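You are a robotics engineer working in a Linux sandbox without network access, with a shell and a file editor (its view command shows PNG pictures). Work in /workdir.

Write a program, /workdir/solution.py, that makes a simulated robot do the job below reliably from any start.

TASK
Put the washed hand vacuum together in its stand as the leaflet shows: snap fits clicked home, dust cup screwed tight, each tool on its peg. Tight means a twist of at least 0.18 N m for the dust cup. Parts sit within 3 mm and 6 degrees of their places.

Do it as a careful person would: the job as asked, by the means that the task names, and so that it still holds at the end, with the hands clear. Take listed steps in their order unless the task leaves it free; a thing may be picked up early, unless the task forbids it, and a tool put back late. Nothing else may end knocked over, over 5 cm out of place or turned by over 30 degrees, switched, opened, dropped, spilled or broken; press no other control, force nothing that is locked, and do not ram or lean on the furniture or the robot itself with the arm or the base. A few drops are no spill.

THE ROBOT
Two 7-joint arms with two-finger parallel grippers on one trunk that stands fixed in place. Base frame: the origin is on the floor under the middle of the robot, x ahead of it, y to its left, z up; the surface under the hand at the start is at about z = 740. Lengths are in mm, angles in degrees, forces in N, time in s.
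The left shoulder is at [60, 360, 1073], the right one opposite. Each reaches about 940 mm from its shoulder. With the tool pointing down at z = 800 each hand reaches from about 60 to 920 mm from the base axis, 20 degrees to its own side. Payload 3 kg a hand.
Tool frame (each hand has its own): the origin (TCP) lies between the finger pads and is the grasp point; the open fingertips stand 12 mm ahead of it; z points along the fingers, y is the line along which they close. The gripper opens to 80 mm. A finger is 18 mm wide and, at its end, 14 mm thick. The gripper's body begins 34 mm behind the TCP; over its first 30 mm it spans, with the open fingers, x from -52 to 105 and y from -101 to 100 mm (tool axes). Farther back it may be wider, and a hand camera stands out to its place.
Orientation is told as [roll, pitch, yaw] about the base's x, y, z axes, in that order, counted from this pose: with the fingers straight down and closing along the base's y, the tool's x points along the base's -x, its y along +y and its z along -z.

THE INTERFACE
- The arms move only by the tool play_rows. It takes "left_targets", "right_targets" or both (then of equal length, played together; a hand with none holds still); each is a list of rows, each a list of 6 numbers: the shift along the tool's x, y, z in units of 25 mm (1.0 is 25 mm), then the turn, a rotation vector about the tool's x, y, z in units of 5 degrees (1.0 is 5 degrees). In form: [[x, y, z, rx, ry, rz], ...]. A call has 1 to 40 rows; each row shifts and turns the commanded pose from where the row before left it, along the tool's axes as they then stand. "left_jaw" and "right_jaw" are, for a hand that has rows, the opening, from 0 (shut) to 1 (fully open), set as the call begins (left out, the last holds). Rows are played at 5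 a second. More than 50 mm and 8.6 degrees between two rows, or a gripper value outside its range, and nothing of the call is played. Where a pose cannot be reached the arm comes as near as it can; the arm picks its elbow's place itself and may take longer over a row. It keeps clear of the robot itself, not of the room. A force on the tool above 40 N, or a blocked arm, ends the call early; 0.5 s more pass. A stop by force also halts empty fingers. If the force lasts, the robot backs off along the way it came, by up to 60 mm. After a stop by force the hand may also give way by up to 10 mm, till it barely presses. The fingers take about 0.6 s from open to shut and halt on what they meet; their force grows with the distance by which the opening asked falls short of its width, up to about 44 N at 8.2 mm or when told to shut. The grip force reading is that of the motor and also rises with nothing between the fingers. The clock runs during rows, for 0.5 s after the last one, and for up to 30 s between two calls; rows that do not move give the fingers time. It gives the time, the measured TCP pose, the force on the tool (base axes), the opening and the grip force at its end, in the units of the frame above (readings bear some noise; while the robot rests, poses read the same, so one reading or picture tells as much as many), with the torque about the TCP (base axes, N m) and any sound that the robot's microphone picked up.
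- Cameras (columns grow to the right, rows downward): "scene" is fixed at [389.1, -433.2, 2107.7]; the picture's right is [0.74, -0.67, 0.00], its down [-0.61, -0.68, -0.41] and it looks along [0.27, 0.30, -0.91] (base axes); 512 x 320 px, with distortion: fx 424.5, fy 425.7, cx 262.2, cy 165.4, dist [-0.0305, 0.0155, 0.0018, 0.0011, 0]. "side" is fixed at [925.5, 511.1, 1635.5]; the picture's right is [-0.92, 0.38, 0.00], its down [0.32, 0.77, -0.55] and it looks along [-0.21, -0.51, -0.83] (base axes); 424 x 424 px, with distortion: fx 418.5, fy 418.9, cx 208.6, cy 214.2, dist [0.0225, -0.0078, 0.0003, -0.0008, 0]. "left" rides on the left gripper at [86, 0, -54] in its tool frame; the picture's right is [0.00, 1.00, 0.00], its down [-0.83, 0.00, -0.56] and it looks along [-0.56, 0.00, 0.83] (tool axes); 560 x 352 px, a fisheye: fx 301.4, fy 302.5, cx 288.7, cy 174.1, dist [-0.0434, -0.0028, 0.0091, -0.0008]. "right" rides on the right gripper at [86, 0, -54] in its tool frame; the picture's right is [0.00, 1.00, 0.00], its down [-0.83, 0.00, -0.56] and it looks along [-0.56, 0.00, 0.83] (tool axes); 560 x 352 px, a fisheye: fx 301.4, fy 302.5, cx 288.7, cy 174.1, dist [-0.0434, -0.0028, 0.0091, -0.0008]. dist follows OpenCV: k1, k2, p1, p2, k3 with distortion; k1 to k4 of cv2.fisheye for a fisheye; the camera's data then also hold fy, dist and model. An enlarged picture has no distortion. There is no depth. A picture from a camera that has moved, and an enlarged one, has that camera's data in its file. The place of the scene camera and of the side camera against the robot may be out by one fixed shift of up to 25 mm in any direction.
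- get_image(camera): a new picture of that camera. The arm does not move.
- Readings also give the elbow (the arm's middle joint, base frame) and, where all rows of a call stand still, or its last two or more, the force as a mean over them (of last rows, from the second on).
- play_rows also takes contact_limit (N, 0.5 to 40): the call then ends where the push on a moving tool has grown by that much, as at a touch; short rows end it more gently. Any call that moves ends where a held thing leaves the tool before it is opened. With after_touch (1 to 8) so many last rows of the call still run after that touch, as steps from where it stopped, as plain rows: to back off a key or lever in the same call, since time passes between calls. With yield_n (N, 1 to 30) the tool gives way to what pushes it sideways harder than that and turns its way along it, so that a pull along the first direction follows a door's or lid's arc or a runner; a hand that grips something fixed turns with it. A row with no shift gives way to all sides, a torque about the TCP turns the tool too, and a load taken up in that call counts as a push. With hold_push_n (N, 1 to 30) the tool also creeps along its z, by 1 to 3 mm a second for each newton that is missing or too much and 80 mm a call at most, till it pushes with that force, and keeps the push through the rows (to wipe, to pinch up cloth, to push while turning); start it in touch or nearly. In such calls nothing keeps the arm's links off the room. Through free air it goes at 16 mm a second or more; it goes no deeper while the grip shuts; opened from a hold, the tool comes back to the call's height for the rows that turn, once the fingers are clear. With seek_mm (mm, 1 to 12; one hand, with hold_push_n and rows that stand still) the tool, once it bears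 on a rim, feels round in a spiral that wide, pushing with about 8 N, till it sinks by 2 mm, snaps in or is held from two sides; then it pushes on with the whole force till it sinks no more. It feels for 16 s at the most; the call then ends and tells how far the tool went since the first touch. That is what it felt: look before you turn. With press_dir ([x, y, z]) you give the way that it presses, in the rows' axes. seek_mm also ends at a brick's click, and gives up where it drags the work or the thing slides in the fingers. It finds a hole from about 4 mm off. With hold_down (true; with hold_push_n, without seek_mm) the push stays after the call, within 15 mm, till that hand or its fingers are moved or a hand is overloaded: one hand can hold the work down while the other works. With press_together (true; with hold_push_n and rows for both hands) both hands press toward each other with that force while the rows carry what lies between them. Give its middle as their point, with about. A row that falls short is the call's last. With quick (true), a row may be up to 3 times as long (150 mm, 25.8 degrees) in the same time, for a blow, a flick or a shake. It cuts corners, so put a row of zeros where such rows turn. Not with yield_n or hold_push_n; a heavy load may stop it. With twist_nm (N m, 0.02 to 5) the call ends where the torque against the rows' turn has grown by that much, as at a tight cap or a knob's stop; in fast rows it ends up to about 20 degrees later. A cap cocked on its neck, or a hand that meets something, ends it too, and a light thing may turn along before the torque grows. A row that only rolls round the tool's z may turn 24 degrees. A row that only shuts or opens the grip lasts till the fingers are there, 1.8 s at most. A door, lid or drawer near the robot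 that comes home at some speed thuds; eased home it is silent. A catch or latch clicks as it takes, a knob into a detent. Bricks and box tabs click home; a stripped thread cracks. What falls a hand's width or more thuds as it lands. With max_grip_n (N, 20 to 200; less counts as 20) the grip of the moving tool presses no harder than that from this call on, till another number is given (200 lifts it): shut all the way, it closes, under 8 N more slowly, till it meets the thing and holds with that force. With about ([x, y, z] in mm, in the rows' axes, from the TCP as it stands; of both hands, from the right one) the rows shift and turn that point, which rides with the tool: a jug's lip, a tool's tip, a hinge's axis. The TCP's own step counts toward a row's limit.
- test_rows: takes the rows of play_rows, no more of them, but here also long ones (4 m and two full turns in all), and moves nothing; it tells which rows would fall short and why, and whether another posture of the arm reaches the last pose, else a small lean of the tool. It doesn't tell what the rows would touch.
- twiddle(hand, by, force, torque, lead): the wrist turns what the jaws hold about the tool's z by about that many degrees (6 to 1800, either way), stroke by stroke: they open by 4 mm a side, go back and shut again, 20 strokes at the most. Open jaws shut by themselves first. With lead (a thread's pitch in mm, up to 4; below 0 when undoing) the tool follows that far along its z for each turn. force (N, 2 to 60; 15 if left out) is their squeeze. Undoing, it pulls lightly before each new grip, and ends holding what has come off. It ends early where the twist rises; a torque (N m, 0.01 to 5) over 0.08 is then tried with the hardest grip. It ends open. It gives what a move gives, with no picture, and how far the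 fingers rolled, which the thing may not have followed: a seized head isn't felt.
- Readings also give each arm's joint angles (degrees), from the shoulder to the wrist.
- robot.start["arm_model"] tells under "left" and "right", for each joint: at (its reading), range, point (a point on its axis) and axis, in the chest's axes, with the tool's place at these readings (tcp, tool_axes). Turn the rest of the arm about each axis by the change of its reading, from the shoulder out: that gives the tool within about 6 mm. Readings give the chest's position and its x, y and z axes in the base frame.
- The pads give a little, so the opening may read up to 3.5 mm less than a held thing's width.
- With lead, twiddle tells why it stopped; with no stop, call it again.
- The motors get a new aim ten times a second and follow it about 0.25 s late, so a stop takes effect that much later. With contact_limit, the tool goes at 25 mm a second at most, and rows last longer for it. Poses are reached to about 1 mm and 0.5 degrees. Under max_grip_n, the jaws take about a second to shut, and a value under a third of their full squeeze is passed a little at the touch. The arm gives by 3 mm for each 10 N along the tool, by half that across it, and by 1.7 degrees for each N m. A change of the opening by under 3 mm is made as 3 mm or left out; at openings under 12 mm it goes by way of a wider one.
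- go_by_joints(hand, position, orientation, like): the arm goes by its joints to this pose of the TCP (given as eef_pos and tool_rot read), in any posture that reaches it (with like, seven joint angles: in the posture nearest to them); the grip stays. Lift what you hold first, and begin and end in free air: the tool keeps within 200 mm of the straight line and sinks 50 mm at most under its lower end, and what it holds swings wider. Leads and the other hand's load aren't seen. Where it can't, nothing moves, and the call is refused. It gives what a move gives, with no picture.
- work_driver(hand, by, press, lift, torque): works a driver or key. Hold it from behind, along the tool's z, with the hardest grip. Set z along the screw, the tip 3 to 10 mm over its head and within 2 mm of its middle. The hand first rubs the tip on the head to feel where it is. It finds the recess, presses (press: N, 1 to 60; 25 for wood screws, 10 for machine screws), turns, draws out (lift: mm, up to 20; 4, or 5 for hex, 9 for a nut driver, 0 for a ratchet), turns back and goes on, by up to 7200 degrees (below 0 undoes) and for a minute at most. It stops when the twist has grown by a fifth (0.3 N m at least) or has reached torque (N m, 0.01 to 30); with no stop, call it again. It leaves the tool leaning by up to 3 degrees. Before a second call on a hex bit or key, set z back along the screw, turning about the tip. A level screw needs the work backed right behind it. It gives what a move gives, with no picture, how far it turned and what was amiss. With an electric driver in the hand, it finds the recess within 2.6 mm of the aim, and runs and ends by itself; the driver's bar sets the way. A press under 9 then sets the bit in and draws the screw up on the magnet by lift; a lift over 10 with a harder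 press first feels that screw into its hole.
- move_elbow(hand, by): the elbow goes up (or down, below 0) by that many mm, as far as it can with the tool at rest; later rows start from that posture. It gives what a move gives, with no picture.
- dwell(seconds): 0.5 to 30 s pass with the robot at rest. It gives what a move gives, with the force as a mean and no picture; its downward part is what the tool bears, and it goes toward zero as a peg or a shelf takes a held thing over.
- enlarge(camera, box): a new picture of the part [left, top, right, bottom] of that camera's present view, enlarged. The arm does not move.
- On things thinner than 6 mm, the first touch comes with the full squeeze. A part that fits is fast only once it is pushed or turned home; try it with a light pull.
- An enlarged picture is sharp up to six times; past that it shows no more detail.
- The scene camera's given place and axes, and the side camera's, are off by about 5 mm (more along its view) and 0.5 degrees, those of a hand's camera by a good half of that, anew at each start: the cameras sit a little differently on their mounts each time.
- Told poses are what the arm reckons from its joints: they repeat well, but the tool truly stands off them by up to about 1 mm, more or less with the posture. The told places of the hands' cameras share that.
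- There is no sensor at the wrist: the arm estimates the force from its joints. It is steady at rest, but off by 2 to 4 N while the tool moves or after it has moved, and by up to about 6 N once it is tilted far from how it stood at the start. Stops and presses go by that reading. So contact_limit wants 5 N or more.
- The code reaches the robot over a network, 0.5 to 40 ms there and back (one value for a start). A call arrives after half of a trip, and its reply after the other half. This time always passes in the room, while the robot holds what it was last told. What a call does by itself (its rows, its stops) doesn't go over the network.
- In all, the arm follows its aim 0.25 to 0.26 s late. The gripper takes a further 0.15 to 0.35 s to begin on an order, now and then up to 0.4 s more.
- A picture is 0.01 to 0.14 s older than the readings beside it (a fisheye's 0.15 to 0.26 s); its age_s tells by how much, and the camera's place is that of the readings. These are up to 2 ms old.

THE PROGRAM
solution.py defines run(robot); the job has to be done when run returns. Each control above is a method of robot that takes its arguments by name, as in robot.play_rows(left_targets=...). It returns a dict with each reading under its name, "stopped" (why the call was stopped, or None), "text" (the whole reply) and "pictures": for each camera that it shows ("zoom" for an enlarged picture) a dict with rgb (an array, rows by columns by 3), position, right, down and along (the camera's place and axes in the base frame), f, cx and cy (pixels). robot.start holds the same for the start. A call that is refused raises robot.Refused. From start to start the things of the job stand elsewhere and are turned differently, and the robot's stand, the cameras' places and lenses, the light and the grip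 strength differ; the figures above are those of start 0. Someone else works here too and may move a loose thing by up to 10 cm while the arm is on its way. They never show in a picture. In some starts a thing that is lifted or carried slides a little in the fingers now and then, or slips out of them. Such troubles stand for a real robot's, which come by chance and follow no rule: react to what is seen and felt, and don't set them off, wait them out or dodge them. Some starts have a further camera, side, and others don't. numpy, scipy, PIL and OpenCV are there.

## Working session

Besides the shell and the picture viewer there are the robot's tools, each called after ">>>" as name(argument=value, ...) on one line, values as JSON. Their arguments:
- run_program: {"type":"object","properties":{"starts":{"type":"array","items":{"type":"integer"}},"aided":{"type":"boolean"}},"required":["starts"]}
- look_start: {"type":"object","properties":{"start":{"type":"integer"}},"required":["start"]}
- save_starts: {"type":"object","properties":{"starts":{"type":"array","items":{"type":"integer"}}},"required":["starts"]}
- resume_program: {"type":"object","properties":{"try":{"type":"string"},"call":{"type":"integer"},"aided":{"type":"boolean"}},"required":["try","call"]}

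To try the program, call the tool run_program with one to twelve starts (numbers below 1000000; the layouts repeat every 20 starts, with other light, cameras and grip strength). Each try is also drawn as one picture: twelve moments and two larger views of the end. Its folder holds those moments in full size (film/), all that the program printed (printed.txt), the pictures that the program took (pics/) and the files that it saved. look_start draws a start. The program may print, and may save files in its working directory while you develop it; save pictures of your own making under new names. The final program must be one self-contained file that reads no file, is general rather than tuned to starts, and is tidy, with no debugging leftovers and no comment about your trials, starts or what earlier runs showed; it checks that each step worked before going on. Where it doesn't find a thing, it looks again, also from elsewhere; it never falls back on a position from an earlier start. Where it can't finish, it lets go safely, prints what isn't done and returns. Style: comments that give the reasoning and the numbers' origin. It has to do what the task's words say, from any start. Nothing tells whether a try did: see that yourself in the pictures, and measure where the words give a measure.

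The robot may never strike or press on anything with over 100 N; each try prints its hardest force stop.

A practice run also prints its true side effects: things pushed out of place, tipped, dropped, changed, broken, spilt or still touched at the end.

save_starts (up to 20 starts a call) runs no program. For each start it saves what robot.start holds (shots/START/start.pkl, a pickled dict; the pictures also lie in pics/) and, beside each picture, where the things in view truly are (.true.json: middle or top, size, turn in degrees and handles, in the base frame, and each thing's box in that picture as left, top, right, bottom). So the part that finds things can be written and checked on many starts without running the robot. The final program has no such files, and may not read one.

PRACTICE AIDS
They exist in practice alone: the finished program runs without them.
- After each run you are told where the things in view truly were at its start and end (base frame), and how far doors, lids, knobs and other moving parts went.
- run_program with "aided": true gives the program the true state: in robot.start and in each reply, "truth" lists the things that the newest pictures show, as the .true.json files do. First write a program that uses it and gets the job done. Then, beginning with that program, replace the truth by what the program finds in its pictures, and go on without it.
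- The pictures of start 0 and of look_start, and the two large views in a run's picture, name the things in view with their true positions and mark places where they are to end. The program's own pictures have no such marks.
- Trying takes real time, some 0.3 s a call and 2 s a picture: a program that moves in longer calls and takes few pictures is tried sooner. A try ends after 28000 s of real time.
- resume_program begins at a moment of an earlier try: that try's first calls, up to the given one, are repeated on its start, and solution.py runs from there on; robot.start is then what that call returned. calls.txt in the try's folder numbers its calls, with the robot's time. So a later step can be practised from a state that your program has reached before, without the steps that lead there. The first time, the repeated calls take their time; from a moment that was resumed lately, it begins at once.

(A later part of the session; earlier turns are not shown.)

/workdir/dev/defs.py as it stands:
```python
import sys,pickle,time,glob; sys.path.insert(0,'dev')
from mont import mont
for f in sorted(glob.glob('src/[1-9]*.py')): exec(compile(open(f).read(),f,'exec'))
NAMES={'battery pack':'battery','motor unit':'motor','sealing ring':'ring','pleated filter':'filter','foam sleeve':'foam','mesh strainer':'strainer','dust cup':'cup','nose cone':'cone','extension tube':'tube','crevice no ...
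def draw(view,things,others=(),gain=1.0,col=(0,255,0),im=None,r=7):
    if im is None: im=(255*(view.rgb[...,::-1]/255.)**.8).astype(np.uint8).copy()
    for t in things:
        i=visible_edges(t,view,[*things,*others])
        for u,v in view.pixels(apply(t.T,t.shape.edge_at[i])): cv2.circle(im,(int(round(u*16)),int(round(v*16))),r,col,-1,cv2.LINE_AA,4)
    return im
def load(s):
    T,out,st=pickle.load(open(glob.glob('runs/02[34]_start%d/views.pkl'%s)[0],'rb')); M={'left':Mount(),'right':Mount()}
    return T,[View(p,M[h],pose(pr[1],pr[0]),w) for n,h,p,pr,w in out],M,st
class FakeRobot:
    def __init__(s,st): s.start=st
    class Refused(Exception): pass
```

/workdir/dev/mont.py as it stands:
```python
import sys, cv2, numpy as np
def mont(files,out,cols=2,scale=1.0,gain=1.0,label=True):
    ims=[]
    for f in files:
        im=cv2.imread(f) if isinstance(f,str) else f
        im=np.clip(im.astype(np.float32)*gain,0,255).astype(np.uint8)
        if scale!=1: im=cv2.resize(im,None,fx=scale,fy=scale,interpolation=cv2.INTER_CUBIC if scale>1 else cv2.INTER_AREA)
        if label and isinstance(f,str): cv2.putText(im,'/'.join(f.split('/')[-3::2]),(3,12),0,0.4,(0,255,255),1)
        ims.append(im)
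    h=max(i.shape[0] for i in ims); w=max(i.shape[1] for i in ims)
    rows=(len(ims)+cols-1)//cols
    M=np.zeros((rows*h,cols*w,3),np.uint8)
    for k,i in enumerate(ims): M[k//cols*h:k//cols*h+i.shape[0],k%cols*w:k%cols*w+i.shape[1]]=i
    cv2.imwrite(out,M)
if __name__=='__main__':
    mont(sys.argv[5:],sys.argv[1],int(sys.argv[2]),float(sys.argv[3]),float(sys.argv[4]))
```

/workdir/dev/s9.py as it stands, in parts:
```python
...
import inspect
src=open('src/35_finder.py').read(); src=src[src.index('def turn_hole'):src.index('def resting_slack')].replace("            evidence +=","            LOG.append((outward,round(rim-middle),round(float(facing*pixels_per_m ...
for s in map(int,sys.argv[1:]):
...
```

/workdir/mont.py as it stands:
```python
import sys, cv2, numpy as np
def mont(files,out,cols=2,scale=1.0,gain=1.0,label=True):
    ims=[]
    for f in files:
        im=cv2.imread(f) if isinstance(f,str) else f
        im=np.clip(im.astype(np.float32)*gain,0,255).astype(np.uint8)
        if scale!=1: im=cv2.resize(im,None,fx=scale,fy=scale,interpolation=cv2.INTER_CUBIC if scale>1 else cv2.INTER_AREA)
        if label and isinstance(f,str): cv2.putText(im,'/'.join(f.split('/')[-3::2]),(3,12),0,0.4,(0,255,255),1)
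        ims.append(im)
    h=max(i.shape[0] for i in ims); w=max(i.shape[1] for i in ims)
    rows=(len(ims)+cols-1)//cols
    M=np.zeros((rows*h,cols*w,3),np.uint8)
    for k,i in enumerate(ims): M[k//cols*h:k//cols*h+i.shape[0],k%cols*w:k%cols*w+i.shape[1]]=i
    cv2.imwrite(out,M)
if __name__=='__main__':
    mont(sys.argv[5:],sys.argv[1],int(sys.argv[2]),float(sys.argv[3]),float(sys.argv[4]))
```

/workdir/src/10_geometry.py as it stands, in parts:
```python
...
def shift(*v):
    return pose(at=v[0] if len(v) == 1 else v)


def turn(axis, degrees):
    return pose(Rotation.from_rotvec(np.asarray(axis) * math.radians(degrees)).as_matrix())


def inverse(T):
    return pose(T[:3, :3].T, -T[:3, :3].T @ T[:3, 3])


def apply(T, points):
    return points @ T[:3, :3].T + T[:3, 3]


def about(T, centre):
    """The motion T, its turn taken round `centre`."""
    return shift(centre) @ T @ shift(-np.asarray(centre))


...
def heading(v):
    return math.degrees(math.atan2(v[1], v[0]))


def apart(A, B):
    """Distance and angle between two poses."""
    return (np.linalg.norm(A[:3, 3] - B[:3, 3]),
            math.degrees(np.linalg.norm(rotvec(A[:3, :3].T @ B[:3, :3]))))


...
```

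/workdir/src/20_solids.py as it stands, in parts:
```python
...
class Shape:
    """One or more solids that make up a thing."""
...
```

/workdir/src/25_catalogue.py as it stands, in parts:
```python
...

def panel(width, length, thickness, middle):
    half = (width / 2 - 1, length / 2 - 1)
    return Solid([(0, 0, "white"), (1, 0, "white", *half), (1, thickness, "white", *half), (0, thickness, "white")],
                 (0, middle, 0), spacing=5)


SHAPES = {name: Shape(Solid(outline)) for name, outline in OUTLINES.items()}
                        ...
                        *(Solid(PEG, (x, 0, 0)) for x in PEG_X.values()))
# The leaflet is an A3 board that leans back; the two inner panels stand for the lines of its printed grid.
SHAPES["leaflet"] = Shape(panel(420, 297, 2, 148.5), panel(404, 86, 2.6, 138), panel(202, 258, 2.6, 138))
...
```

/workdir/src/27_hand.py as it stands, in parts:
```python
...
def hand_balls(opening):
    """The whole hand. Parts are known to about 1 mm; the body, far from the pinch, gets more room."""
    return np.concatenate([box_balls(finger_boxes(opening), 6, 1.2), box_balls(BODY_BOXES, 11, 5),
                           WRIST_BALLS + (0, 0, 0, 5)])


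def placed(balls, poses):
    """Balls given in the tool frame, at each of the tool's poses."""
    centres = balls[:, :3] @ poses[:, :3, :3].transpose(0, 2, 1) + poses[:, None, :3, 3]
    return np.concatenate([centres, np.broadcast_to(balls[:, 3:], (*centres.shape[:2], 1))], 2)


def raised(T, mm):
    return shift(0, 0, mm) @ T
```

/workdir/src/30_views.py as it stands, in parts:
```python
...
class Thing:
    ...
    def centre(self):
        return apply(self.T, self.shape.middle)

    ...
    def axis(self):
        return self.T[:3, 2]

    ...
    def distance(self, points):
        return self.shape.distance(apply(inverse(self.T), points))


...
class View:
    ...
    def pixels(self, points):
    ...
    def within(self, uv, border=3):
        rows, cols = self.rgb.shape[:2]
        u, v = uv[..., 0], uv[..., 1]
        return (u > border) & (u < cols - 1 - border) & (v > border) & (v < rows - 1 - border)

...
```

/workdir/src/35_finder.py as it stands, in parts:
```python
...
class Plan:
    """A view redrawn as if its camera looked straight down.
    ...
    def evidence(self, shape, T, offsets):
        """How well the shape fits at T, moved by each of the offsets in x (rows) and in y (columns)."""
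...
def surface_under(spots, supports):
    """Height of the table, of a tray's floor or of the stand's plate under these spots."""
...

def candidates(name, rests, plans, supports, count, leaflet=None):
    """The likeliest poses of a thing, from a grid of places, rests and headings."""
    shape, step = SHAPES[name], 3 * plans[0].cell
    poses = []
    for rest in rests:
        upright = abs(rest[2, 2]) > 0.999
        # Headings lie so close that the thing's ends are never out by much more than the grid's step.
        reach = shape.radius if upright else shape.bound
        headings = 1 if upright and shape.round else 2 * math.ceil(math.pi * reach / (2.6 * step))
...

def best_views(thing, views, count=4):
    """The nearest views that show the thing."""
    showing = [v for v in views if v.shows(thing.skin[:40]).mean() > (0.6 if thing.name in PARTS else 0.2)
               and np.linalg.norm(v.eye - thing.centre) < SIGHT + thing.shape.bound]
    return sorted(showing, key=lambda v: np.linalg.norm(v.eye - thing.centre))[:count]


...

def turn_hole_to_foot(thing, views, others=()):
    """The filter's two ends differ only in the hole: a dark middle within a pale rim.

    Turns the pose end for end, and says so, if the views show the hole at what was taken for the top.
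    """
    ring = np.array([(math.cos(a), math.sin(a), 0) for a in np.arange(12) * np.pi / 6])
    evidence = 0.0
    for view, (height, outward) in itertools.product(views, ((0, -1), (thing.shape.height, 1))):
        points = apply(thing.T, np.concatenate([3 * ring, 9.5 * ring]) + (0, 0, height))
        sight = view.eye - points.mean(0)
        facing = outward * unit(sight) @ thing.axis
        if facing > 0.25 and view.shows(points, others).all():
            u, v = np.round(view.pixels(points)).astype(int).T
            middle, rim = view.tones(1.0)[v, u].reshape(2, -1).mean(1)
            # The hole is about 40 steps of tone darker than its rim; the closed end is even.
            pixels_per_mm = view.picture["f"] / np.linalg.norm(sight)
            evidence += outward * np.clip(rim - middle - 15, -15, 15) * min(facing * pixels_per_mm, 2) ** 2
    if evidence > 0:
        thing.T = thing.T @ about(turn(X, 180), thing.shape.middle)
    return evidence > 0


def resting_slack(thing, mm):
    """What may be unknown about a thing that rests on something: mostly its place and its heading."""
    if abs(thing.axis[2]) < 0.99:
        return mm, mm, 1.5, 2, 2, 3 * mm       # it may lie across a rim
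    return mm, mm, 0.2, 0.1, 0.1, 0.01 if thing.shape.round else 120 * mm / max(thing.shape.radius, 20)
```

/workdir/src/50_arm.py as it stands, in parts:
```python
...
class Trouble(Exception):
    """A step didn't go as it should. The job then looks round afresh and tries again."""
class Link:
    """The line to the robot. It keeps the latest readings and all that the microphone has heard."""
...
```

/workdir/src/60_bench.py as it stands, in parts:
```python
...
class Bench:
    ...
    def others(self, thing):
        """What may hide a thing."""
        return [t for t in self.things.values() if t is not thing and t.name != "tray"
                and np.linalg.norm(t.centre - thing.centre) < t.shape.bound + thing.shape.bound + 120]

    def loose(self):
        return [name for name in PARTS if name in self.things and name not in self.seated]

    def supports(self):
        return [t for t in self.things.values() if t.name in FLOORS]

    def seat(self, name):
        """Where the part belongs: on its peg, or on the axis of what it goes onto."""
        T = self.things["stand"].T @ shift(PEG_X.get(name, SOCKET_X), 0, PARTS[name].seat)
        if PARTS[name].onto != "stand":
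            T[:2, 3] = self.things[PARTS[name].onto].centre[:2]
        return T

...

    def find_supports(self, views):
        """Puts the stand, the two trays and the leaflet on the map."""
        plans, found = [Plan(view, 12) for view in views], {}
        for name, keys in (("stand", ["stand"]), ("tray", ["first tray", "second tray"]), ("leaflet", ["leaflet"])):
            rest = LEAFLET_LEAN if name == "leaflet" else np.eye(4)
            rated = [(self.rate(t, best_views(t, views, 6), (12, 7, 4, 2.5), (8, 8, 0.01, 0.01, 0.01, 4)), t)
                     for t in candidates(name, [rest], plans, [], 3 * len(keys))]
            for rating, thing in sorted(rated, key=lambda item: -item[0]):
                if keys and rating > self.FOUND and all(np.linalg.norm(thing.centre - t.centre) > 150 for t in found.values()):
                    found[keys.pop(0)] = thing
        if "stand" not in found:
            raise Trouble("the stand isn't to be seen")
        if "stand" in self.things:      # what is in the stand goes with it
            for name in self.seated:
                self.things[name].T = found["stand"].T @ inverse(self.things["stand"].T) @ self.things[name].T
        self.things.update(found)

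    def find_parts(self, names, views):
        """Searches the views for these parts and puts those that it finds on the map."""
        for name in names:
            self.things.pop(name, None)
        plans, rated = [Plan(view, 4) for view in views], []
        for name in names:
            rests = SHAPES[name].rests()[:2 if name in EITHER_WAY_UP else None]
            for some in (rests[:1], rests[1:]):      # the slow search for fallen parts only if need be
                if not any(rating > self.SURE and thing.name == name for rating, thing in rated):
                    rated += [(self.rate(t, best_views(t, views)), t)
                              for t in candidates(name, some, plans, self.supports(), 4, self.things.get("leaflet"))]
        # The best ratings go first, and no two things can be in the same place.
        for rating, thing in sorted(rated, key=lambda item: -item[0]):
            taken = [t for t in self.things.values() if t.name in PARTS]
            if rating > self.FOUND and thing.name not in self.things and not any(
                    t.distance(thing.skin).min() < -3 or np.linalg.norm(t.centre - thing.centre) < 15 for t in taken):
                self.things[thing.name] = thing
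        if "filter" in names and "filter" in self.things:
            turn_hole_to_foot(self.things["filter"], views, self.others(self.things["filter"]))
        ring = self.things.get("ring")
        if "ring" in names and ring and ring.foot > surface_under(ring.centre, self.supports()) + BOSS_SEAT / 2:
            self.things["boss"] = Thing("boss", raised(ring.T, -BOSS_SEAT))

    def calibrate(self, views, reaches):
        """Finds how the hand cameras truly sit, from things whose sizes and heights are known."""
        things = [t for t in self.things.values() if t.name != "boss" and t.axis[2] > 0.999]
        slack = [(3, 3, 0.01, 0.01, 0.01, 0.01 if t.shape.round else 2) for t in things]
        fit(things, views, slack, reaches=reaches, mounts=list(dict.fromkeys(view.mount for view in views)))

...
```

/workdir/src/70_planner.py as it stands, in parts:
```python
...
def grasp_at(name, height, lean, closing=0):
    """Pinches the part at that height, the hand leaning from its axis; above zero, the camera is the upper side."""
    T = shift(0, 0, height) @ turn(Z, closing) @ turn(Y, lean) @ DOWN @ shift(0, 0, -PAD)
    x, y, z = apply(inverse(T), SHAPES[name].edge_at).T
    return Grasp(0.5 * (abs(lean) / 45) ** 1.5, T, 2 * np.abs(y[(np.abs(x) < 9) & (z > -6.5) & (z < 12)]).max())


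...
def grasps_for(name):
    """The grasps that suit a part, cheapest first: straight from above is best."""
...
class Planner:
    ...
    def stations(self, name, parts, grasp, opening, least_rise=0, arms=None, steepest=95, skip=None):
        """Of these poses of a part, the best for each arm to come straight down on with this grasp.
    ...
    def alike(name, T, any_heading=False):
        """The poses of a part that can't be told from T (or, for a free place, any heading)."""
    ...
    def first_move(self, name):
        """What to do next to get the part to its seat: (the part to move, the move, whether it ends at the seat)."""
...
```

View /workdir/start0/pics/000_scene.png

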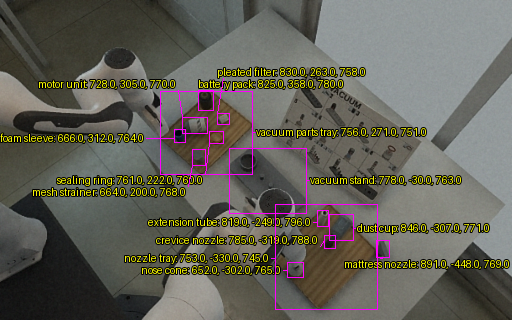

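```bash
cd /workdir; cat dev/s14.py; ls v | tail -30; cat shots/0/pics/000_scene.true.json | head -c 5000
```

```text
exec(open('dev/defs.py').read())
G=pickle.load(open('dev/G.pkl','rb')); ims=[]
a,b=np.meshgrid(np.arange(-230,230,1.),np.arange(320,-20,-1.))
acc=[]
for s in (100,101,102,105,109,112,113,117):
    T,V,M,st=load(s)
    for h in M: M[h].T=G[s][1][h]
    d=[[271,-79,-82],[263,-22,-94],[266,36,-77],0,0,[259,-4,-85],0,0,0,[261,13,-90],0,0,[268,0,-89],[256,3,-90],0,0,0,[274,3,-91]][s-100]
    c=T['vacuum stand']['centre']
    L=Thing('leaflet',shift(c[0]+d[0],c[1]+d[1],740)@turn(Z,d[2])@shift(0,-95,0)@turn(X,62))
    vs=best_views(L,V,6); T0=L.T.copy()
    h=fit([L],vs,[(3,3,3,3,.1,1)],reaches=(8,5,3,2),axes=T0[:3,:3])
    D=inverse(T0)@L.T; print(s,len(vs),np.round(h,2),D[:3,3].round(1),np.degrees(rotvec(D[:3,:3])).round(1))
    P=apply(L.T,np.stack([a,b,0*a+2],-1))
    for v in V:
        ok=v.shows(P.reshape(-1,3)).reshape(a.shape)&(np.linalg.norm(P-v.eye,axis=2)<480)
        im=cv2.remap(np.ascontiguousarray(v.rgb[...,::-1]),v.pixels(P).astype(np.float32),None,cv2.INTER_LINEAR).astype(np.float32); im[~ok]=np.nan; acc.append(im[::1,::1].astype(np.float16))
im=np.nan_to_num(np.nanmedian(np.array(acc,np.float32),0)).astype(np.uint8)
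im=cv2.resize(im,None,fx=2,fy=2)
for x,y,z in SHAPES['leaflet'].edge_at[SHAPES['leaflet'].sharp]: cv2.circle(im,(int((x+230)*2),int((320-y)*2)),1,(0,255,0),-1)
mont([im],'v/a.png',1,1,1.3)
a.png
b.png
{"time_s": 0.0, "things": [{"name": "battery pack", "centre": [825.0, 358.0, 780.0], "size": [49.0, 49.0, 68.0], "yaw": 67.0, "tilt": 0, "foot_top_z": [746.0, 814.0], "box": [198, 90, 213, 110]}, {"name": "sealing ring", "centre": [761.0, 222.0, 760.0], "size": [49.0, 49.0, 5.0], "yaw": -84.0, "tilt": 0, "foot_top_z": [758.0, 763.0], "box": [209, 131, 223, 143]}, {"name": "foam sleeve", "centre": [666.0, 312.0, 764.0], "size": [33.0, 33.0, 36.0], "yaw": -84.0, "tilt": 0, "foot_top_z": [746.0, 782.0], "box": [174, 129, 185, 142]}, {"name": "mesh strainer", "centre": [664.0, 200.0, 768.0], "size": [39.0, 39.0, 45.0], "yaw": -160.0, "tilt": 0, "foot_top_z": [746.0, 791.0], "box": [192, 149, 205, 165]}, {"name": "extension tube", "centre": [819.0, -249.0, 796.0], "size": [25.0, 25.0, 100.0], "yaw": -167.0, "tilt": 0, "foot_top_z": [746.0, 846.0], "box": [317, 210, 328, 226]}, {"name": "crevice nozzle", "centre": [785.0, -319.0, 788.0], "size": [25.0, 25.0, 85.0], "yaw": -13.0, "tilt": 0, "foot_top_z": [746.0, 831.0], "box": [324, 235, 335, 248]}, {"name": "dusting brush", "centre": [717.0, -256.0, 772.0], "size": [33.0, 33.0, 52.0], "yaw": 91.0, "tilt": 0, "foot_top_z": [746.0, 798.0]}, {"name": "mattress nozzle", "centre": [891.0, -448.0, 769.0], "size": [25.0, 55.0, 58.0], "yaw": -29.0, "tilt": 0, "foot_top_z": [740.0, 798.0], "box": [376, 240, 389, 257]}, {"name": "motor unit", "centre": [728.0, 305.0, 770.0], "size": [49.0, 49.0, 82.0], "yaw": 150.0, "tilt": 90, "foot_top_z": [746.0, 795.0], "box": [182, 117, 207, 133]}, {"name": "pleated filter", "centre": [830.0, 263.0, 758.0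], "size": [25.0, 25.0, 40.0], "yaw": -5.0, "tilt": 90, "foot_top_z": [746.0, 771.0], "box": [217, 113, 229, 124]}, {"name": "dust cup", "centre": [846.0, -307.0, 771.0], "size": [49.0, 49.0, 72.0], "yaw": 98.0, "tilt": 90, "foot_top_z": [742.0, 799.0], "box": [329, 214, 353, 240]}, {"name": "nose cone", "centre": [652.0, -302.0, 765.0], "size": [49.0, 49.0, 38.0], "yaw": -91.0, "tilt": 0, "foot_top_z": [746.0, 784.0], "box": [287, 262, 303, 277]}, {"name": "nozzle tray", "centre": [753.0, -330.0, 745.0], "size": [220.0, 270.0, 10.0], "yaw": -90.0, "tilt": 0, "foot_top_z": [740.0, 750.0], "box": [275, 204, 377, 309]}, {"name": "vacuum parts tray", "centre": [756.0, 271.0, 751.0], "size": [220.0, 270.0, 22.0], "yaw": -84.0, "tilt": 0, "foot_top_z": [740.0, 762.0], "box": [160, 91, 252, 174]}, {"name": "vacuum stand", "centre": [778.0, -30.0, 763.0], "size": [280.0, 120.0, 46.0], "yaw": -90.0, "tilt": 0, "foot_top_z": [740.0, 786.0], "box": [229, 148, 306, 213]}]}
```

```bash
cd /workdir; python - <<'E'
import re
p='src/25_catalogue.py'; s=open(p).read()
a=s.index('# The leaflet is an A3'); 
s=s[:a]+'''# The leaflet is an A3 board that leans back; the inner panels stand for the lines of its printed grid.
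SHAPES["leaflet"] = Shape(panel(420, 297, 2, 148.5), panel(404, 86, 2.6, 138), panel(202, 258, 2.6, 138),
                          panel(404, 258, 2.3, 138))
LEAFLET_LEAN = turn(X, 60)

'''
open(p,'w').write(s)
p='src/35_finder.py'; s=open(p).read()
a=s.index('def candidates'); b=s.index('def best_views')
s=s[:a]+'''def all_headings(shape, rests, step):
    """The rests at headings so close that the thing's ends are never out by much more than `step`."""
    poses = []
    for rest in rests:
        upright = abs(rest[2, 2]) > 0.999
        reach = shape.radius if upright else shape.bound
        count = 1 if upright and shape.round else 2 * math.ceil(math.pi * reach / (2.6 * step))
        poses += [turn(Z, 360 * k / count) @ rest for k in range(count)]
    return poses


def candidates(name, poses, plans, count, supports=(), possible=lambda spots: spots[..., 0] > 0):
    """The likeliest places of a thing, from trying each of the poses on a grid over the table."""
    shape, step = SHAPES[name], 3 * plans[0].cell
    offsets = step * (np.arange(18) - 8.5)
    found = []
    for x, y in itertools.product(*(np.arange(low + 9 * step, high + 9 * step, 18 * step) for low, high in WORK_AREA)):
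        middle = np.array([x, y, TABLE_Z + 30.0])
        near = [p for p in plans if np.hypot(*(middle - p.eye)[:2]) < Plan.HALF - 80
                and p.view.within(p.view.pixels(middle), -30)]
        spots = np.dstack(np.broadcast_arrays(x + offsets[:, None], y + offsets))
        floor = surface_under(spots, supports)
        allowed = possible(np.dstack([spots, floor]))
        levels = [(z, allowed & (floor == z)) for z in np.unique(floor[allowed])]
        if name == "ring":
            levels += [(z + BOSS_SEAT, there) for z, there in levels]
        for (z, there), T in itertools.product(levels if near else (), poses):
            score = sum(p.evidence(shape, shift(x, y, z) @ T, offsets) for p in near) / math.sqrt(len(near)) - 9 * ~there
            best = np.unravel_index(np.argmax(score), score.shape)
            found.append((score[best], Thing(name, shift(*spots[best], z) @ T)))
    kept = []
    for _, thing in sorted(found, key=lambda item: -item[0]):
        if all(np.linalg.norm(thing.centre - k.centre) > 4 * step or apart(thing.T, k.T)[1] > 50 for k in kept):
            kept.append(thing)
        if len(kept) == count:
            break
    return kept


'''+s[b:]
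a=s.index('def turn_hole'); b=s.index('def resting_slack')
s=s[:a]+s[b:]
open(p,'w').write(s)
p='src/60_bench.py'; s=open(p).read()
a=s.index('    def find_supports'); b=s.index('    def find_parts')
s=s[:a]+'''    def find_supports(self, views):
        """Puts the stand, the two trays and the leaflet on the map."""
        plans, found = [Plan(view, 12) for view in views], {}

        def search(name, keys, poses, **options):
            rated = [(self.rate(t, best_views(t, views, 6), (12, 7, 4, 2.5), (8, 8, 0.01, 0.01, 0.01, 4)), t)
                     for t in candidates(name, poses, plans, 2 + 2 * len(keys), **options)]
            for rating, thing in sorted(rated, key=lambda item: -item[0]):
                if keys and rating > self.FOUND and all(np.linalg.norm(thing.centre - t.centre) > 150 for t in found.values()):
                    found[keys.pop(0)] = thing

        search("stand", ["stand"], all_headings(SHAPES["stand"], [np.eye(4)], 12))
        if "stand" not in found:
            raise Trouble("the stand isn't to be seen")
        search("tray", ["first tray", "second tray"], all_headings(SHAPES["tray"], [np.eye(4)], 12))
        # The leaflet faces the robot from behind the stand.
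        middle = found["stand"].centre
        search("leaflet", ["leaflet"], [turn(Z, degrees) @ LEAFLET_LEAN for degrees in range(-120, -59, 5)],
               possible=lambda spots: (np.abs(spots[..., 0] - middle[0] - 175) < 70) & (np.abs(spots[..., 1] - middle[1]) < 160))
        if "stand" in self.things:      # what is in the stand goes with it
            for name in self.seated:
                self.things[name].T = found["stand"].T @ inverse(self.things["stand"].T) @ self.things[name].T
        self.things.update(found)

    def before_leaflet(self, spots):
        """The leaflet shows pictures of the parts, so nothing under or behind it counts."""
        if "leaflet" not in self.things:
            return np.ones(spots.shape[:-1], bool)
        across, up, _ = np.moveaxis(apply(inverse(self.things["leaflet"].T), spots), -1, 0)
        return (np.abs(across) > 215) | (up < -4)

'''+s[b:]
s=s.replace('''                    rated += [(self.rate(t, best_views(t, views)), t)
                              for t in candidates(name, some, plans, self.supports(), 4, self.things.get("leaflet"))]''','''                    poses = all_headings(SHAPES[name], some, 4)
                    rated += [(self.rate(t, best_views(t, views)), t)
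                              for t in candidates(name, poses, plans, 4, self.supports(), self.before_leaflet)]''')
s=s.replace('''        if "filter" in names and "filter" in self.things:
            turn_hole_to_foot(self.things["filter"], views, self.others(self.things["filter"]))
''','')
open(p,'w').write(s)
E
cat > dev/s15.py <<'E'
exec(open('dev/defs.py').read())
for s in map(int,sys.argv[1:]):
    T,V,M,st=load(s); t0=time.time(); B=Bench()
    rate=B.rate; LOG=[]
    def r2(t,*a):
        r=rate(t,*a)
        if t.name=='leaflet': LOG.append((round(float(r),2),(t.T[:2,3]-np.array(T['vacuum stand']['centre'][:2])).round().tolist(),round(heading(t.T[:3,0]))))
        return r
    B.rate=r2
    B.find_supports(V)
    print(s,round(time.time()-t0),list(B.things),sorted(LOG,reverse=True),flush=True)
E
export OMP_NUM_THREADS=1 OPENBLAS_NUM_THREADS=1
python dev/s15.py $(seq 100 109) > dev/a.txt 2>&1 & python dev/s15.py $(seq 110 119) > dev/b.txt 2>&1; wait; cat dev/a.txt dev/b.txt
```

```text
100 8 ['stand', 'first tray', 'second tray', 'leaflet'] [(0.3, [170.0, -92.0], -82), (0.16, [193.0, -148.0], -74), (0.16, [127.0, 156.0], -82), (0.12, [114.0, 36.0], -62)]
101 6 ['stand', 'first tray', 'second tray', 'leaflet'] [(0.33, [166.0, -15.0], -93), (0.17, [157.0, -62.0], -98), (0.13, [232.0, 42.0], -107), (0.13, [214.0, -2.0], -113)]
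102 7 ['stand', 'first tray', 'second tray', 'leaflet'] [(0.28, [173.0, 14.0], -79), (0.19, [184.0, -42.0], -78), (0.18, [146.0, 105.0], -75), (0.16, [212.0, 35.0], -96)]
103 6 ['stand', 'first tray', 'second tray', 'leaflet'] [(0.35, [172.0, -10.0], -87), (0.27, [167.0, 95.0], -87), (0.21, [165.0, -64.0], -91), (0.11, [137.0, 156.0], -79)]
104 6 ['stand', 'first tray', 'second tray', 'leaflet'] [(0.31, [172.0, -113.0], -75), (0.15, [111.0, 143.0], -78), (0.12, [224.0, -80.0], -99), (0.12, [114.0, 36.0], -63)]
105 6 ['stand', 'first tray', 'second tray', 'leaflet'] [(0.31, [162.0, -10.0], -85), (0.23, [170.0, -110.0], -85), (0.2, [148.0, 87.0], -82), (0.17, [143.0, 149.0], -82)]
106 6 ['stand', 'first tray', 'second tray', 'leaflet'] [(0.31, [179.0, 19.0], -94), (0.19, [186.0, -36.0], -88), (0.15, [167.0, 78.0], -80), (0.14, [231.0, -13.0], -91)]
107 6 ['stand', 'first tray', 'second tray', 'leaflet'] [(0.26, [165.0, -5.0], -85), (0.22, [156.0, 97.0], -85), (0.18, [193.0, -111.0], -79), (0.12, [132.0, 153.0], -77)]
108 6 ['stand', 'first tray', 'second tray', 'leaflet'] [(0.24, [157.0, 41.0], -97), (0.21, [192.0, 29.0], -82), (0.16, [132.0, -159.0], -100), (0.15, [172.0, -70.0], -85)]
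109 6 ['stand', 'first tray', 'second tray', 'leaflet'] [(0.33, [162.0, 12.0], -90), (0.17, [168.0, -49.0], -87), (0.15, [211.0, 20.0], -108), (0.14, [143.0, -133.0], -101)]
110 8 ['stand', 'first tray', 'second tray', 'leaflet'] [(0.32, [178.0, 3.0], -91), (0.2, [175.0, 105.0], -94), (0.14, [204.0, -7.0], -104), (0.11, [137.0, 149.0], -77)]
111 7 ['stand', 'first tray', 'second tray', 'leaflet'] [(0.25, [177.0, -81.0], -91), (0.18, [174.0, 19.0], -89), (0.11, [200.0, -113.0], -114), (0.09, [142.0, 105.0], -78)]
112 6 ['stand', 'first tray', 'second tray', 'leaflet'] [(0.31, [173.0, -3.0], -89), (0.24, [171.0, 99.0], -89), (0.18, [189.0, -108.0], -82), (0.13, [144.0, -129.0], -102)]
113 6 ['stand', 'first tray', 'second tray', 'leaflet'] [(0.26, [164.0, 106.0], -90), (0.26, [160.0, 3.0], -91), (0.18, [150.0, -48.0], -97), (0.14, [144.0, 154.0], -83)]
114 6 ['stand', 'first tray', 'second tray', 'leaflet'] [(0.29, [169.0, -65.0], -90), (0.24, [168.0, 37.0], -89), (0.12, [141.0, 94.0], -78), (0.11, [125.0, -10.0], -116)]
115 6 ['stand', 'first tray', 'second tray', 'leaflet'] [(0.31, [163.0, 5.0], -90), (0.22, [162.0, -46.0], -91), (0.13, [222.0, -5.0], -107), (0.13, [135.0, 148.0], -77)]
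116 6 ['stand', 'first tray', 'second tray', 'leaflet'] [(0.28, [167.0, 27.0], -88), (0.21, [182.0, -79.0], -84), (0.16, [214.0, 49.0], -109), (0.13, [143.0, -104.0], -102)]
117 7 ['stand', 'first tray', 'second tray', 'leaflet'] [(0.25, [175.0, 0.0], -91), (0.19, [204.0, -4.0], -82), (0.17, [178.0, 115.0], -95), (0.14, [156.0, 148.0], -80)]
118 6 ['stand', 'first tray', 'second tray', 'leaflet'] [(0.27, [161.0, 1.0], -93), (0.18, [150.0, -50.0], -96), (0.16, [161.0, -101.0], -99), (0.15, [141.0, 152.0], -82)]
119 6 ['stand', 'first tray', 'second tray', 'leaflet'] [(0.29, [169.0, 7.0], -87), (0.17, [146.0, 99.0], -80), (0.14, [137.0, 145.0], -75), (0.13, [141.0, -125.0], -102)]
```

```bash
cd /workdir; grep -l twiddle runs/*/calls.txt; for f in $(grep -l twiddle runs/*/calls.txt); do echo $f; tail -n 12 $(dirname $f)/printed.txt | cut -c1-400; done | tail -50; python - <<'E'
import pickle
st=pickle.load(open('shots/0/start.pkl','rb'))
print(st['arm_model']['left']['range'], st['arm_model']['left']['axis'], st['arm_model']['left']['at']); print(st.keys())
E
```

```text
runs/018_start9/calls.txt
runs/018_start9/calls.txt
right_grip_force: 30.5
right_joint angles: [24.4, 34.1, 4.1, 89.3, -2.8, 56.7, 29.1]
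right_elbow: [281.2, -253.0, 1289.2]
right joints allow a turn about the tool's z of: [100.0, -260.0]
chest position: [-0.4, -0.1, 1072.9]
chest axes: [[1.0, 0.0, 0.0003], [0.0, 1.0, 0.0], [-0.0003, 0.0, 1.0]]
turn 290.8 [678.7, -35.4, 939.1] [-0.1, -0.3, -59.6] F [-2.3, -1.5, 9.7] T [0.05, 0.12, -0.1] w 48.4 30.1 []
   truth dust cup [679.0, -35.0, 917.0] -146.0 0 [881.0, 953.0]
turn 294.6 [678.8, -35.1, 938.7] [0.0, 0.1, -119.8] F [-2.0, -2.4, 11.6] T [0.2, 0.09, -0.02] w 48.4 30.0 []
   truth dust cup [679.0, -35.0, 917.0] 153.0 0 [881.0, 953.0]
tw 355.2 [676.8, -35.3, 935.1] [-0.8, 0.1, 60.0] F [0.6, 0.7, -2.1] T [-0.06, -0.02, 0.0] w 72.9 0.1 ['fingers rolled: 720.0', 'strokes: 6']
   truth dust cup [677.0, -34.0, 915.0] 154.0 0 [879.0, 951.0]
[[-164.0, 164.0], [-99.0, 99.0], [-164.0, 164.0], [6.0, 174.0], [-164.0, 164.0], [-33.0, 179.0], [-209.0, 119.0]] [[0.0, 0.0, -1.0], [0.1111, 0.9938, 0.0], [0.005, -0.0006, -1.0], [0.1481, 0.989, 0.0002], [-0.7872, 0.1178, 0.6054], [0.148, 0.989, 0.0001], [0.0004, -0.0001, 1.0]] [6.38, -0.29, 2.14, 127.55, 0.01, 52.77, 8.52]
dict_keys(['stopped', 'text', 'clock', 'left_eef_pos', 'left_tool_rot', 'left_wrist_force', 'left_torque', 'left_gripper_width', 'left_grip_force', 'left_joint angles', 'left_elbow', 'right_eef_pos', 'right_tool_rot', 'right_wrist_force', 'right_torque', 'right_gripper_width', 'right_grip_force', 'right_joint angles', 'right_elbow', 'chest position', 'chest axes', 'pictures', 'arm_model'])
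```

```bash
cd /workdir; python - <<'E'
p='src/25_catalogue.py'; s=open(p).read()
s=s.replace('''def panel(width, length, thickness, middle):''','''def panel(width, length, thickness, middle):''').replace("(0, middle, 0), spacing=5)","(*middle, 0), spacing=5)")
a=s.index('SHAPES["leaflet"]'); b=s.index('LEAFLET_LEAN')
s=s[:a]+'''SHAPES["leaflet"] = Shape(panel(420, 297, 2, (0, 148.5)), panel(404, 86, 2.6, (0, 138)), panel(202, 258, 2.6, (0, 138)),
                          panel(404, 258, 2.3, (0, 138)), panel(92, 39, 2.6, (151, 43)))
'''+s[b:]
open(p,'w').write(s)
E
cat > dev/s9.py <<'E'
exec(open('dev/defs.py').read())
for s in map(int,sys.argv[1:]):
    T,V,M,st=load(s); t0=time.time(); B=Bench()
    B.find_supports(V); B.calibrate(V,(6,4,2.5,1.5)); t1=time.time(); B.find_parts(list(PARTS),V); t2=time.time(); B.calibrate(V,(2.5,1.5,1))
    err={NAMES[n]:(B.things[NAMES[n]].centre-t['centre']) if NAMES[n] in B.things else np.full(3,99) for n,t in T.items() if NAMES.get(n) in PARTS}
    L=B.things.get('leaflet')
    print(s,'t',round(t1-t0),round(t2-t1),[(k,e.round(1).tolist()) for k,e in err.items() if np.linalg.norm(e)>2.5],L and ((L.T[:3,3]-B.things['stand'].centre)[:2].round(),round(heading(L.T[:3,0]))),B.things['stand'].centre.round(),flush=True)
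    pickle.dump({k:(t.name,t.T) for k,t in B.things.items()},open('dev/map%d.pkl'%s,'wb'))
E
export OMP_NUM_THREADS=1 OPENBLAS_NUM_THREADS=1
python dev/s9.py $(seq 100 109) > dev/a.txt 2>&1 & python dev/s9.py $(seq 110 119) > dev/b.txt 2>&1; wait; cat dev/a.txt dev/b.txt
```

```text
100 t 9 23 [] (array([170., -93.]), -81) [777. -30. 763.]
101 t 7 19 [] (array([168., -14.]), -94) [ 677. -131.  763.]
102 t 8 18 [] (array([172.,  12.]), -78) [678.  70. 763.]
103 t 7 18 [] (array([169., -12.]), -85) [778. -29. 763.]
104 t 7 15 [] (array([ 176., -114.]), -74) [778. -29. 763.]
105 t 7 13 [] (array([163., -11.]), -85) [728. -79. 763.]
106 t 7 18 [] (array([182.,  18.]), -93) [678. -80. 763.]
107 t 7 18 [] (array([171.,  -7.]), -85) [678.  20. 763.]
108 t 7 18 [] (array([160.,  40.]), -96) [ 728. -130.  763.]
109 t 8 10 [] (array([162.,  15.]), -92) [ 678. -130.  763.]
110 t 9 24 [] (array([178.,  -1.]), -90) [779.  21. 763.]
111 t 8 15 [] (array([176., -82.]), -92) [ 677. -129.  763.]
112 t 8 16 [] (array([172.,  -4.]), -89) [678.  20. 763.]
113 t 8 16 [] (array([157.,   2.]), -89) [728. -30. 763.]
114 t 8 16 [] (array([177., -65.]), -90) [779.  21. 763.]
115 t 8 16 [] (array([160.,   5.]), -93) [728.  71. 763.]
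116 t 8 20 [] (array([165.,  28.]), -90) [678.  20. 763.]
117 t 7 18 [('filter', [-0.1, 1.5, 2.2])] (array([182.,   3.]), -91) [678. -80. 763.]
118 t 8 19 [] (array([159.,   1.]), -91) [728. -30. 763.]
119 t 8 20 [] (array([163.,   7.]), -89) [729.  20. 763.]
```

```bash
cd /workdir; cat > dev/p1.py <<'E'
exec(open('dev/defs.py').read())
def world(s):
    st=pickle.load(open('shots/%d/start.pkl'%(s%20),'rb'))
    link=Link(FakeRobot(st)); arms=[Arm(link,h) for h in('left','right')]
    B=Bench(); B.things={k:Thing(n,T) for k,(n,T) in pickle.load(open('dev/map%d.pkl'%s,'rb')).items()}
    return link,arms,B,Planner(B,arms)
def lean(g): 
    return round(math.degrees(math.atan2(-g.T[0,2],-g.T[2,2]))) if abs(g.T[1,2])<1e-6 else ('y',round(math.degrees(math.atan2(-g.T[1,2],-g.T[2,2]))))
if __name__=='__main__':
  for s in map(int,sys.argv[1:]):
    link,arms,B,P=world(s); out=[]; t0=time.time()
    for name in PARTS:
        for k in range(4):
            try: who,m,last=P.first_move(name)
            except Trouble as e: out.append('!!'+str(e)); m=None; B.things[name].T=B.seat(name); break
            out.append('%s%s:%s l%s h%.0f c%.1f'%(who[:4],'' if last else '>spot',m.arm.side[0],lean(m.grasp),apply(m.grasp.T,PAD*Z)[2],m.cost))
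            B.things[who].T=raised(m.target.part,-RING_DROP if who=='ring' else 0)
            if last: break
        B.seated.append(name)
    print(s,round(time.time()-t0),' | '.join(out),flush=True)
E
export OMP_NUM_THREADS=1 OPENBLAS_NUM_THREADS=1
timeout 550 python dev/p1.py $(seq 100 109) > dev/a.txt 2>&1 & timeout 550 python dev/p1.py $(seq 110 119) > dev/b.txt 2>&1; wait; cat dev/a.txt dev/b.txt
```

```text
100 18 batt:l l0 h46 c0.1 | moto:l l70 h48 c1.9 | ring:l l0 h-0 c1.1 | filt:l l80 h24 c3.3 | foam:l l0 h30 c0.2 | stra:l l0 h34 c0.3 | crev>spot:r l0 h70 c0.3 | tube>spot:r l0 h72 c0.0 | cup:r l70 h50 c1.9 | cone:r l-20 h36 c0.5 | matt:r l-20 h56 c0.6 | brus:r l0 h40 c0.1 | crev:r l0 h70 c0.4 | tube:r l-20 h72 c0.4
101 6 batt:l l0 h46 c0.0 | moto:l l0 h48 c0.0 | ring:l l0 h-0 c1.0 | filt:l l90 h24 c4.5 | foam:l l0 h30 c0.1 | stra:r l0 h34 c0.2 | cup:r l90 h40 c3.0 | cone:r l0 h36 c0.2 | matt:r l0 h56 c0.0 | brus:r l0 h40 c0.1 | crev:r l0 h70 c0.1 | tube:r l-20 h72 c0.4
102 7 batt:l l0 h46 c0.0 | moto:l l-40 h48 c1.2 | ring:l l0 h-0 c1.0 | filt:l l90 h24 c4.3 | foam:l l0 h30 c0.1 | stra:l l0 h34 c0.2 | cup:r l70 h50 c2.0 | cone:l l0 h36 c0.2 | matt:r l0 h56 c0.1 | brus:r l0 h40 c0.1 | crev:r l0 h70 c0.1 | tube:r l-20 h72 c0.4
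103 11 batt:l l0 h46 c0.1 | moto:l l80 h48 c2.3 | ring:l l0 h-0 c1.1 | filt:l l80 h24 c3.3 | foam:l l0 h30 c0.2 | stra:l l0 h34 c0.3 | cup:r l20 h50 c0.9 | cone:r l-20 h36 c0.5 | matt:r l('y', 10) h56 c0.6 | brus:r l0 h40 c0.1 | crev:r l0 h70 c0.3 | tube:r l-20 h72 c0.4
104 15 batt:l l0 h46 c0.1 | moto:l l0 h48 c0.0 | ring:l l0 h-0 c1.0 | filt:l l90 h24 c3.9 | foam:l l0 h30 c0.1 | stra:l l0 h34 c0.2 | cup:r l90 h18 c5.2 | cone:r l-20 h36 c0.5 | matt:r l0 h56 c0.0 | brus:r l0 h40 c0.1 | crev:r l0 h70 c0.2 | tube:r l-20 h72 c0.4
105 4 batt:l l0 h46 c0.0 | moto:l l0 h48 c0.0 | ring:l l0 h-0 c1.0 | filt:l l90 h24 c4.5 | foam:l l0 h30 c0.1 | stra:l l0 h34 c0.2 | cup:r l0 h50 c0.1 | cone:r l0 h36 c0.3 | matt:r l10 h56 c0.4 | brus:r l0 h40 c0.1 | crev:r l0 h70 c0.1 | tube:r l-20 h72 c0.4
106 8 batt:l l0 h46 c0.0 | moto:l l-50 h48 c1.4 | ring:l l0 h-0 c1.0 | filt:l l90 h24 c3.9 | foam:l l0 h30 c0.1 | stra:l l0 h34 c0.2 | cup:r l80 h40 c2.9 | cone:r l0 h36 c0.2 | matt:r l0 h56 c0.1 | brus:r l0 h40 c0.0 | crev:r l0 h70 c0.1 | tube:r l-20 h72 c0.4
107 8 batt:l l0 h46 c0.0 | moto:l l-50 h48 c2.0 | ring:l l0 h-0 c1.0 | filt:l l90 h24 c3.2 | foam:l l0 h30 c0.1 | stra:l l0 h34 c0.2 | cup:r l-60 h50 c2.9 | cone:r l0 h36 c0.7 | matt:r l0 h56 c0.3 | brus:r l0 h40 c0.1 | crev:r l0 h70 c0.1 | tube:r l-20 h72 c0.4
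108 7 batt:l l0 h46 c0.1 | moto:l l0 h48 c0.0 | ring:l l0 h-0 c1.1 | filt:l l70 h24 c2.7 | foam:l l0 h30 c0.2 | stra:r l0 h34 c0.2 | cup:r l-80 h18 c3.5 | cone:r l0 h36 c0.2 | matt:r l0 h56 c0.1 | brus:r l0 h40 c0.0 | crev:r l0 h70 c0.4 | tube:r l-20 h72 c0.4
109 4 batt:l l0 h46 c0.0 | moto:l l0 h48 c0.0 | ring:l l0 h-0 c1.0 | filt:l l90 h24 c3.2 | foam:l l0 h30 c0.1 | stra:l l0 h34 c0.2 | cup:r l0 h50 c0.0 | cone:r l0 h36 c0.2 | matt:r l0 h56 c0.3 | brus:r l0 h40 c0.5 | crev:r l0 h70 c0.4 | tube:r l-20 h72 c0.4
110 12 batt:l l0 h46 c0.1 | moto:l l60 h48 c1.9 | ring:l l0 h-0 c1.0 | !!no hand can get at the filter | foam:l l0 h30 c0.1 | stra:l l0 h34 c0.2 | cup:r l-80 h40 c3.2 | cone:r l-30 h36 c0.9 | matt:r l0 h56 c0.1 | brus:r l0 h40 c0.2 | crev:r l30 h70 c0.7 | tube:r l-20 h72 c0.6
111 10 batt:l l0 h46 c0.0 | moto:l l0 h48 c0.0 | ring:l l0 h-0 c1.0 | filt:r l70 h24 c2.8 | foam:r l0 h30 c0.1 | stra:r l0 h34 c0.2 | cup:r l80 h40 c2.6 | cone:r l0 h36 c0.2 | matt:r l0 h56 c0.1 | brus:r l0 h40 c0.1 | crev:r l0 h70 c0.5 | tube:r l-20 h72 c0.4
112 5 batt:l l0 h46 c0.0 | moto:l l-60 h48 c1.8 | ring:l l0 h-0 c1.0 | filt:l l70 h17 c3.6 | foam:l l0 h30 c0.1 | stra:l l0 h34 c0.2 | cup:r l0 h50 c0.4 | cone:r l0 h36 c0.6 | matt:r l0 h56 c0.1 | brus:r l0 h40 c0.1 | crev:r l0 h70 c0.1 | tube:r l-20 h72 c0.4
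113 10 batt:l l0 h46 c0.0 | moto:l l-50 h48 c1.4 | ring:l l0 h-0 c1.0 | filt:l l90 h24 c4.5 | foam:l l0 h30 c0.1 | stra:l l0 h34 c0.2 | cup:r l90 h18 c3.8 | cone:r l-10 h36 c0.3 | matt:r l0 h56 c0.4 | brus:r l0 h40 c0.0 | crev:r l0 h70 c0.1 | tube:r l-20 h72 c0.4
114 7 batt:l l0 h46 c0.3 | moto:l l0 h48 c0.0 | ring:l l0 h-0 c1.0 | filt:l l-70 h24 c3.3 | foam:l l0 h30 c0.1 | stra:l l0 h34 c0.2 | cup:r l-30 h50 c0.7 | cone:l l-10 h36 c0.3 | matt:r l0 h56 c0.1 | brus:r l0 h40 c0.4 | crev:r l-20 h70 c0.7 | tube:r l-20 h72 c0.6
115 8 batt:l l0 h46 c0.0 | moto:l l-50 h48 c1.4 | ring:l l0 h-0 c1.0 | filt:l l80 h24 c2.8 | foam:l l0 h30 c0.1 | stra:l l0 h34 c0.2 | cup:r l-20 h50 c0.5 | cone:r l-20 h36 c0.7 | matt:r l0 h56 c0.1 | brus:r l0 h40 c0.1 | crev:r l0 h70 c0.2 | tube:r l-20 h72 c0.4
116 8 batt:l l0 h46 c0.0 | moto:l l-50 h48 c1.4 | ring:l l0 h-0 c1.0 | filt:l l90 h24 c4.2 | foam:l l0 h30 c0.1 | stra:l l0 h34 c0.2 | cup:r l60 h50 c3.0 | cone:r l0 h36 c0.6 | matt:l l0 h56 c0.2 | brus:r l0 h40 c0.0 | crev:r l0 h70 c0.1 | tube:r l-20 h72 c0.4
117 7 batt:l l0 h46 c0.0 | moto:l l-60 h38 c2.0 | ring:l l0 h-0 c1.0 | filt:l l70 h24 c2.6 | foam:l l0 h30 c0.1 | stra:l l0 h34 c0.2 | cup:r l0 h50 c0.0 | cone:r l0 h36 c0.2 | matt:r l0 h56 c0.2 | brus:r l0 h40 c0.0 | crev:r l0 h70 c0.5 | tube:r l-20 h72 c0.4
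118 9 batt:l l0 h46 c0.0 | moto:l l-60 h48 c1.8 | ring:l l0 h-0 c1.0 | !!no hand can get at the filter | foam:l l0 h30 c0.1 | stra:l l0 h34 c0.2 | cup:r l80 h40 c2.9 | cone:r l-10 h36 c0.3 | matt:r l0 h56 c0.4 | brus:r l0 h40 c0.0 | crev:r l0 h70 c0.1 | tube:r l-20 h72 c0.4
119 9 batt:l l0 h46 c0.0 | moto:l l60 h48 c1.7 | ring:l l0 h-0 c1.0 | filt:l l80 h17 c3.1 | foam:l l0 h30 c0.1 | stra:l l0 h34 c0.2 | cup:l l70 h50 c2.9 | cone:r l-10 h36 c0.7 | matt:r l0 h56 c0.1 | brus:r l0 h40 c0.0 | crev:r l0 h70 c0.1 | tube:r l-20 h72 c0.4
```

```bash
cd /workdir; cat > dev/p2.py <<'E'
exec(open('dev/p1.py').read().split("if __name__")[0])
for s in map(int,sys.argv[1:]):
  for flip in (0,1):
    link,arms,B,P=world(s)
    for n in ('battery','motor','ring'): B.things[n].T=B.seat(n); B.seated.append(n)
    f=B.things['filter']
    if flip: f.T=f.T@about(turn(X,180),f.shape.middle)
    print(s,flip,f.centre.round(),f.axis.round(2),B.seat('filter')[:3,3].round(),[(n,round(float(B.things[n].distance(f.skin).min()))) for n in B.loose() if B.things[n].distance(f.skin).min()<90])
    for g in grasps_for('filter'):
        a=P.stations('filter',P.alike('filter',f.T),g,g.width+10,48,steepest=72)
        b=P.stations('filter',P.alike('filter',B.seat('filter')),g,g.width+7,34)
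        if a: print('  ',lean(g),round(apply(g.T,PAD*Z)[2]),{k.side:round(float(v.cost),1) for k,v in a.items()},{k.side:round(float(v.cost),1) for k,v in b.items()})
E
python dev/p2.py 110 118
```

```text
110 0 [822. 241. 757.] [-0.96  0.28 -0.02] [779. 116. 888.] [('filter', 0)]
110 1 [822. 241. 757.] [ 0.96 -0.28  0.02] [779. 116. 888.] [('filter', 0)]
118 0 [817. 200. 758.] [-0.33 -0.94 -0.02] [728.  65. 888.] [('filter', 0)]
118 1 [817. 200. 758.] [0.33 0.94 0.02] [728.  65. 888.] [('filter', 0)]
```

```bash
cd /workdir; cat > dev/p3.py <<'E'
exec(open('dev/p1.py').read().split("if __name__")[0])
for s in range(100,120):
    link,arms,B,P=world(s)
    for n in ('battery','motor','ring'): B.things[n].T=B.seat(n); B.seated.append(n)
    f=B.things['filter']
    g=grasp_at('filter',24,90); tools=P.alike('filter',f.T)@g.T; k=tools[:,2,2].argmin()
    balls=placed(hand_balls(35),tools[k:k+1])[0]
    print(s,f.centre.round(1),round(f.axis[2],2),tools[k][:3,2].round(2),[(n,round(float(t.distance(f.skin).min()),1),round(float((t.distance(balls[:,:3])-balls[:,3]).min()),1)) for n,t in B.things.items() if n!='filter' and (t.distance(balls[:,:3])-balls[:,3]).min()<8])
E
python dev/p3.py
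```

```text
100 [829.6 263.2 757.2] -0.01 [ 0.01  0.01 -1.  ] [('second tray', -1.5, 3.8)]
101 [749.3 192.7 758.3] -0.01 [-0.01  0.01 -1.  ] [('first tray', -0.5, 0.8)]
102 [578.  281.  759.1] 0.0 [-0.    0.01 -1.  ] [('second tray', 0.5, 1.6), ('strainer', 27.8, 1.1)]
103 [802.4 222.  758.3] -0.06 [ 0.05  0.04 -1.  ] [('second tray', -1.5, 4.0), ('boss', 13.8, 6.5)]
104 [813.8 349.3 759.2] -0.01 [ 0.01  0.   -1.  ] [('first tray', 0.5, 2.0)]
105 [831.9 200.  758.4] -0.02 [ 0.02  0.02 -1.  ] [('second tray', -0.5, 1.1), ('leaflet', 61.7, 2.4)]
106 [657.2 307.3 759.1] -0.01 [ 0.01 -0.01 -1.  ] [('second tray', 0.2, 1.8)]
107 [719.7 247.5 759.1] 0.02 [-0.01 -0.02 -1.  ] [('second tray', 0.0, 4.4), ('motor', 95.6, 5.9), ('battery', 84.3, 5.7)]
108 [777.6 118.6 759. ] 0.02 [-0.01 -0.01 -1.  ] [('second tray', 0.0, 2.8)]
109 [741.6 170.5 758.9] -0.01 [-0.01  0.01 -1.  ] [('first tray', 0.2, 4.4)]
110 [821.5 241.4 757. ] -0.02 [ 0.02  0.01 -1.  ] [('stand', 57.2, 4.4), ('second tray', -2.0, -0.9), ('ring', 135.0, 1.1), ('motor', 101.1, 0.0), ('battery', 87.7, 0.8)]
111 [719.  161.6 758.9] -0.0 [ 0. -0. -1.] [('second tray', 0.2, 4.4)]
112 [706.6 260.7 759.1] -0.01 [ 0.01  0.01 -1.  ] [('second tray', 0.2, 4.4), ('boss', 13.9, -2.5)]
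113 [778.2 186.5 758.2] -0.03 [ 0.02  0.02 -1.  ] [('first tray', -1.0, 0.6)]
114 [659.6 333.4 758.7] 0.03 [ 0.01  0.03 -1.  ] [('first tray', -0.5, 1.4)]
115 [796.4 374.1 759.1] -0.02 [ 0.02  0.   -1.  ] [('second tray', 0.2, 4.4)]
116 [735.7 244.1 759.1] -0.03 [ 0.03  0.01 -1.  ] [('second tray', 0.0, 1.3)]
117 [751.9 231.5 760.2] -0.01 [ 0.01  0.02 -1.  ] [('first tray', 1.5, 4.7)]
118 [817.4 200.5 758.2] -0.02 [ 0.    0.02 -1.  ] [('second tray', -0.8, 0.8), ('leaflet', 53.3, -1.6)]
119 [773.5 278.5 759.5] -0.04 [ 0.04 -0.02 -1.  ] [('second tray', 0.2, 4.4)]
```

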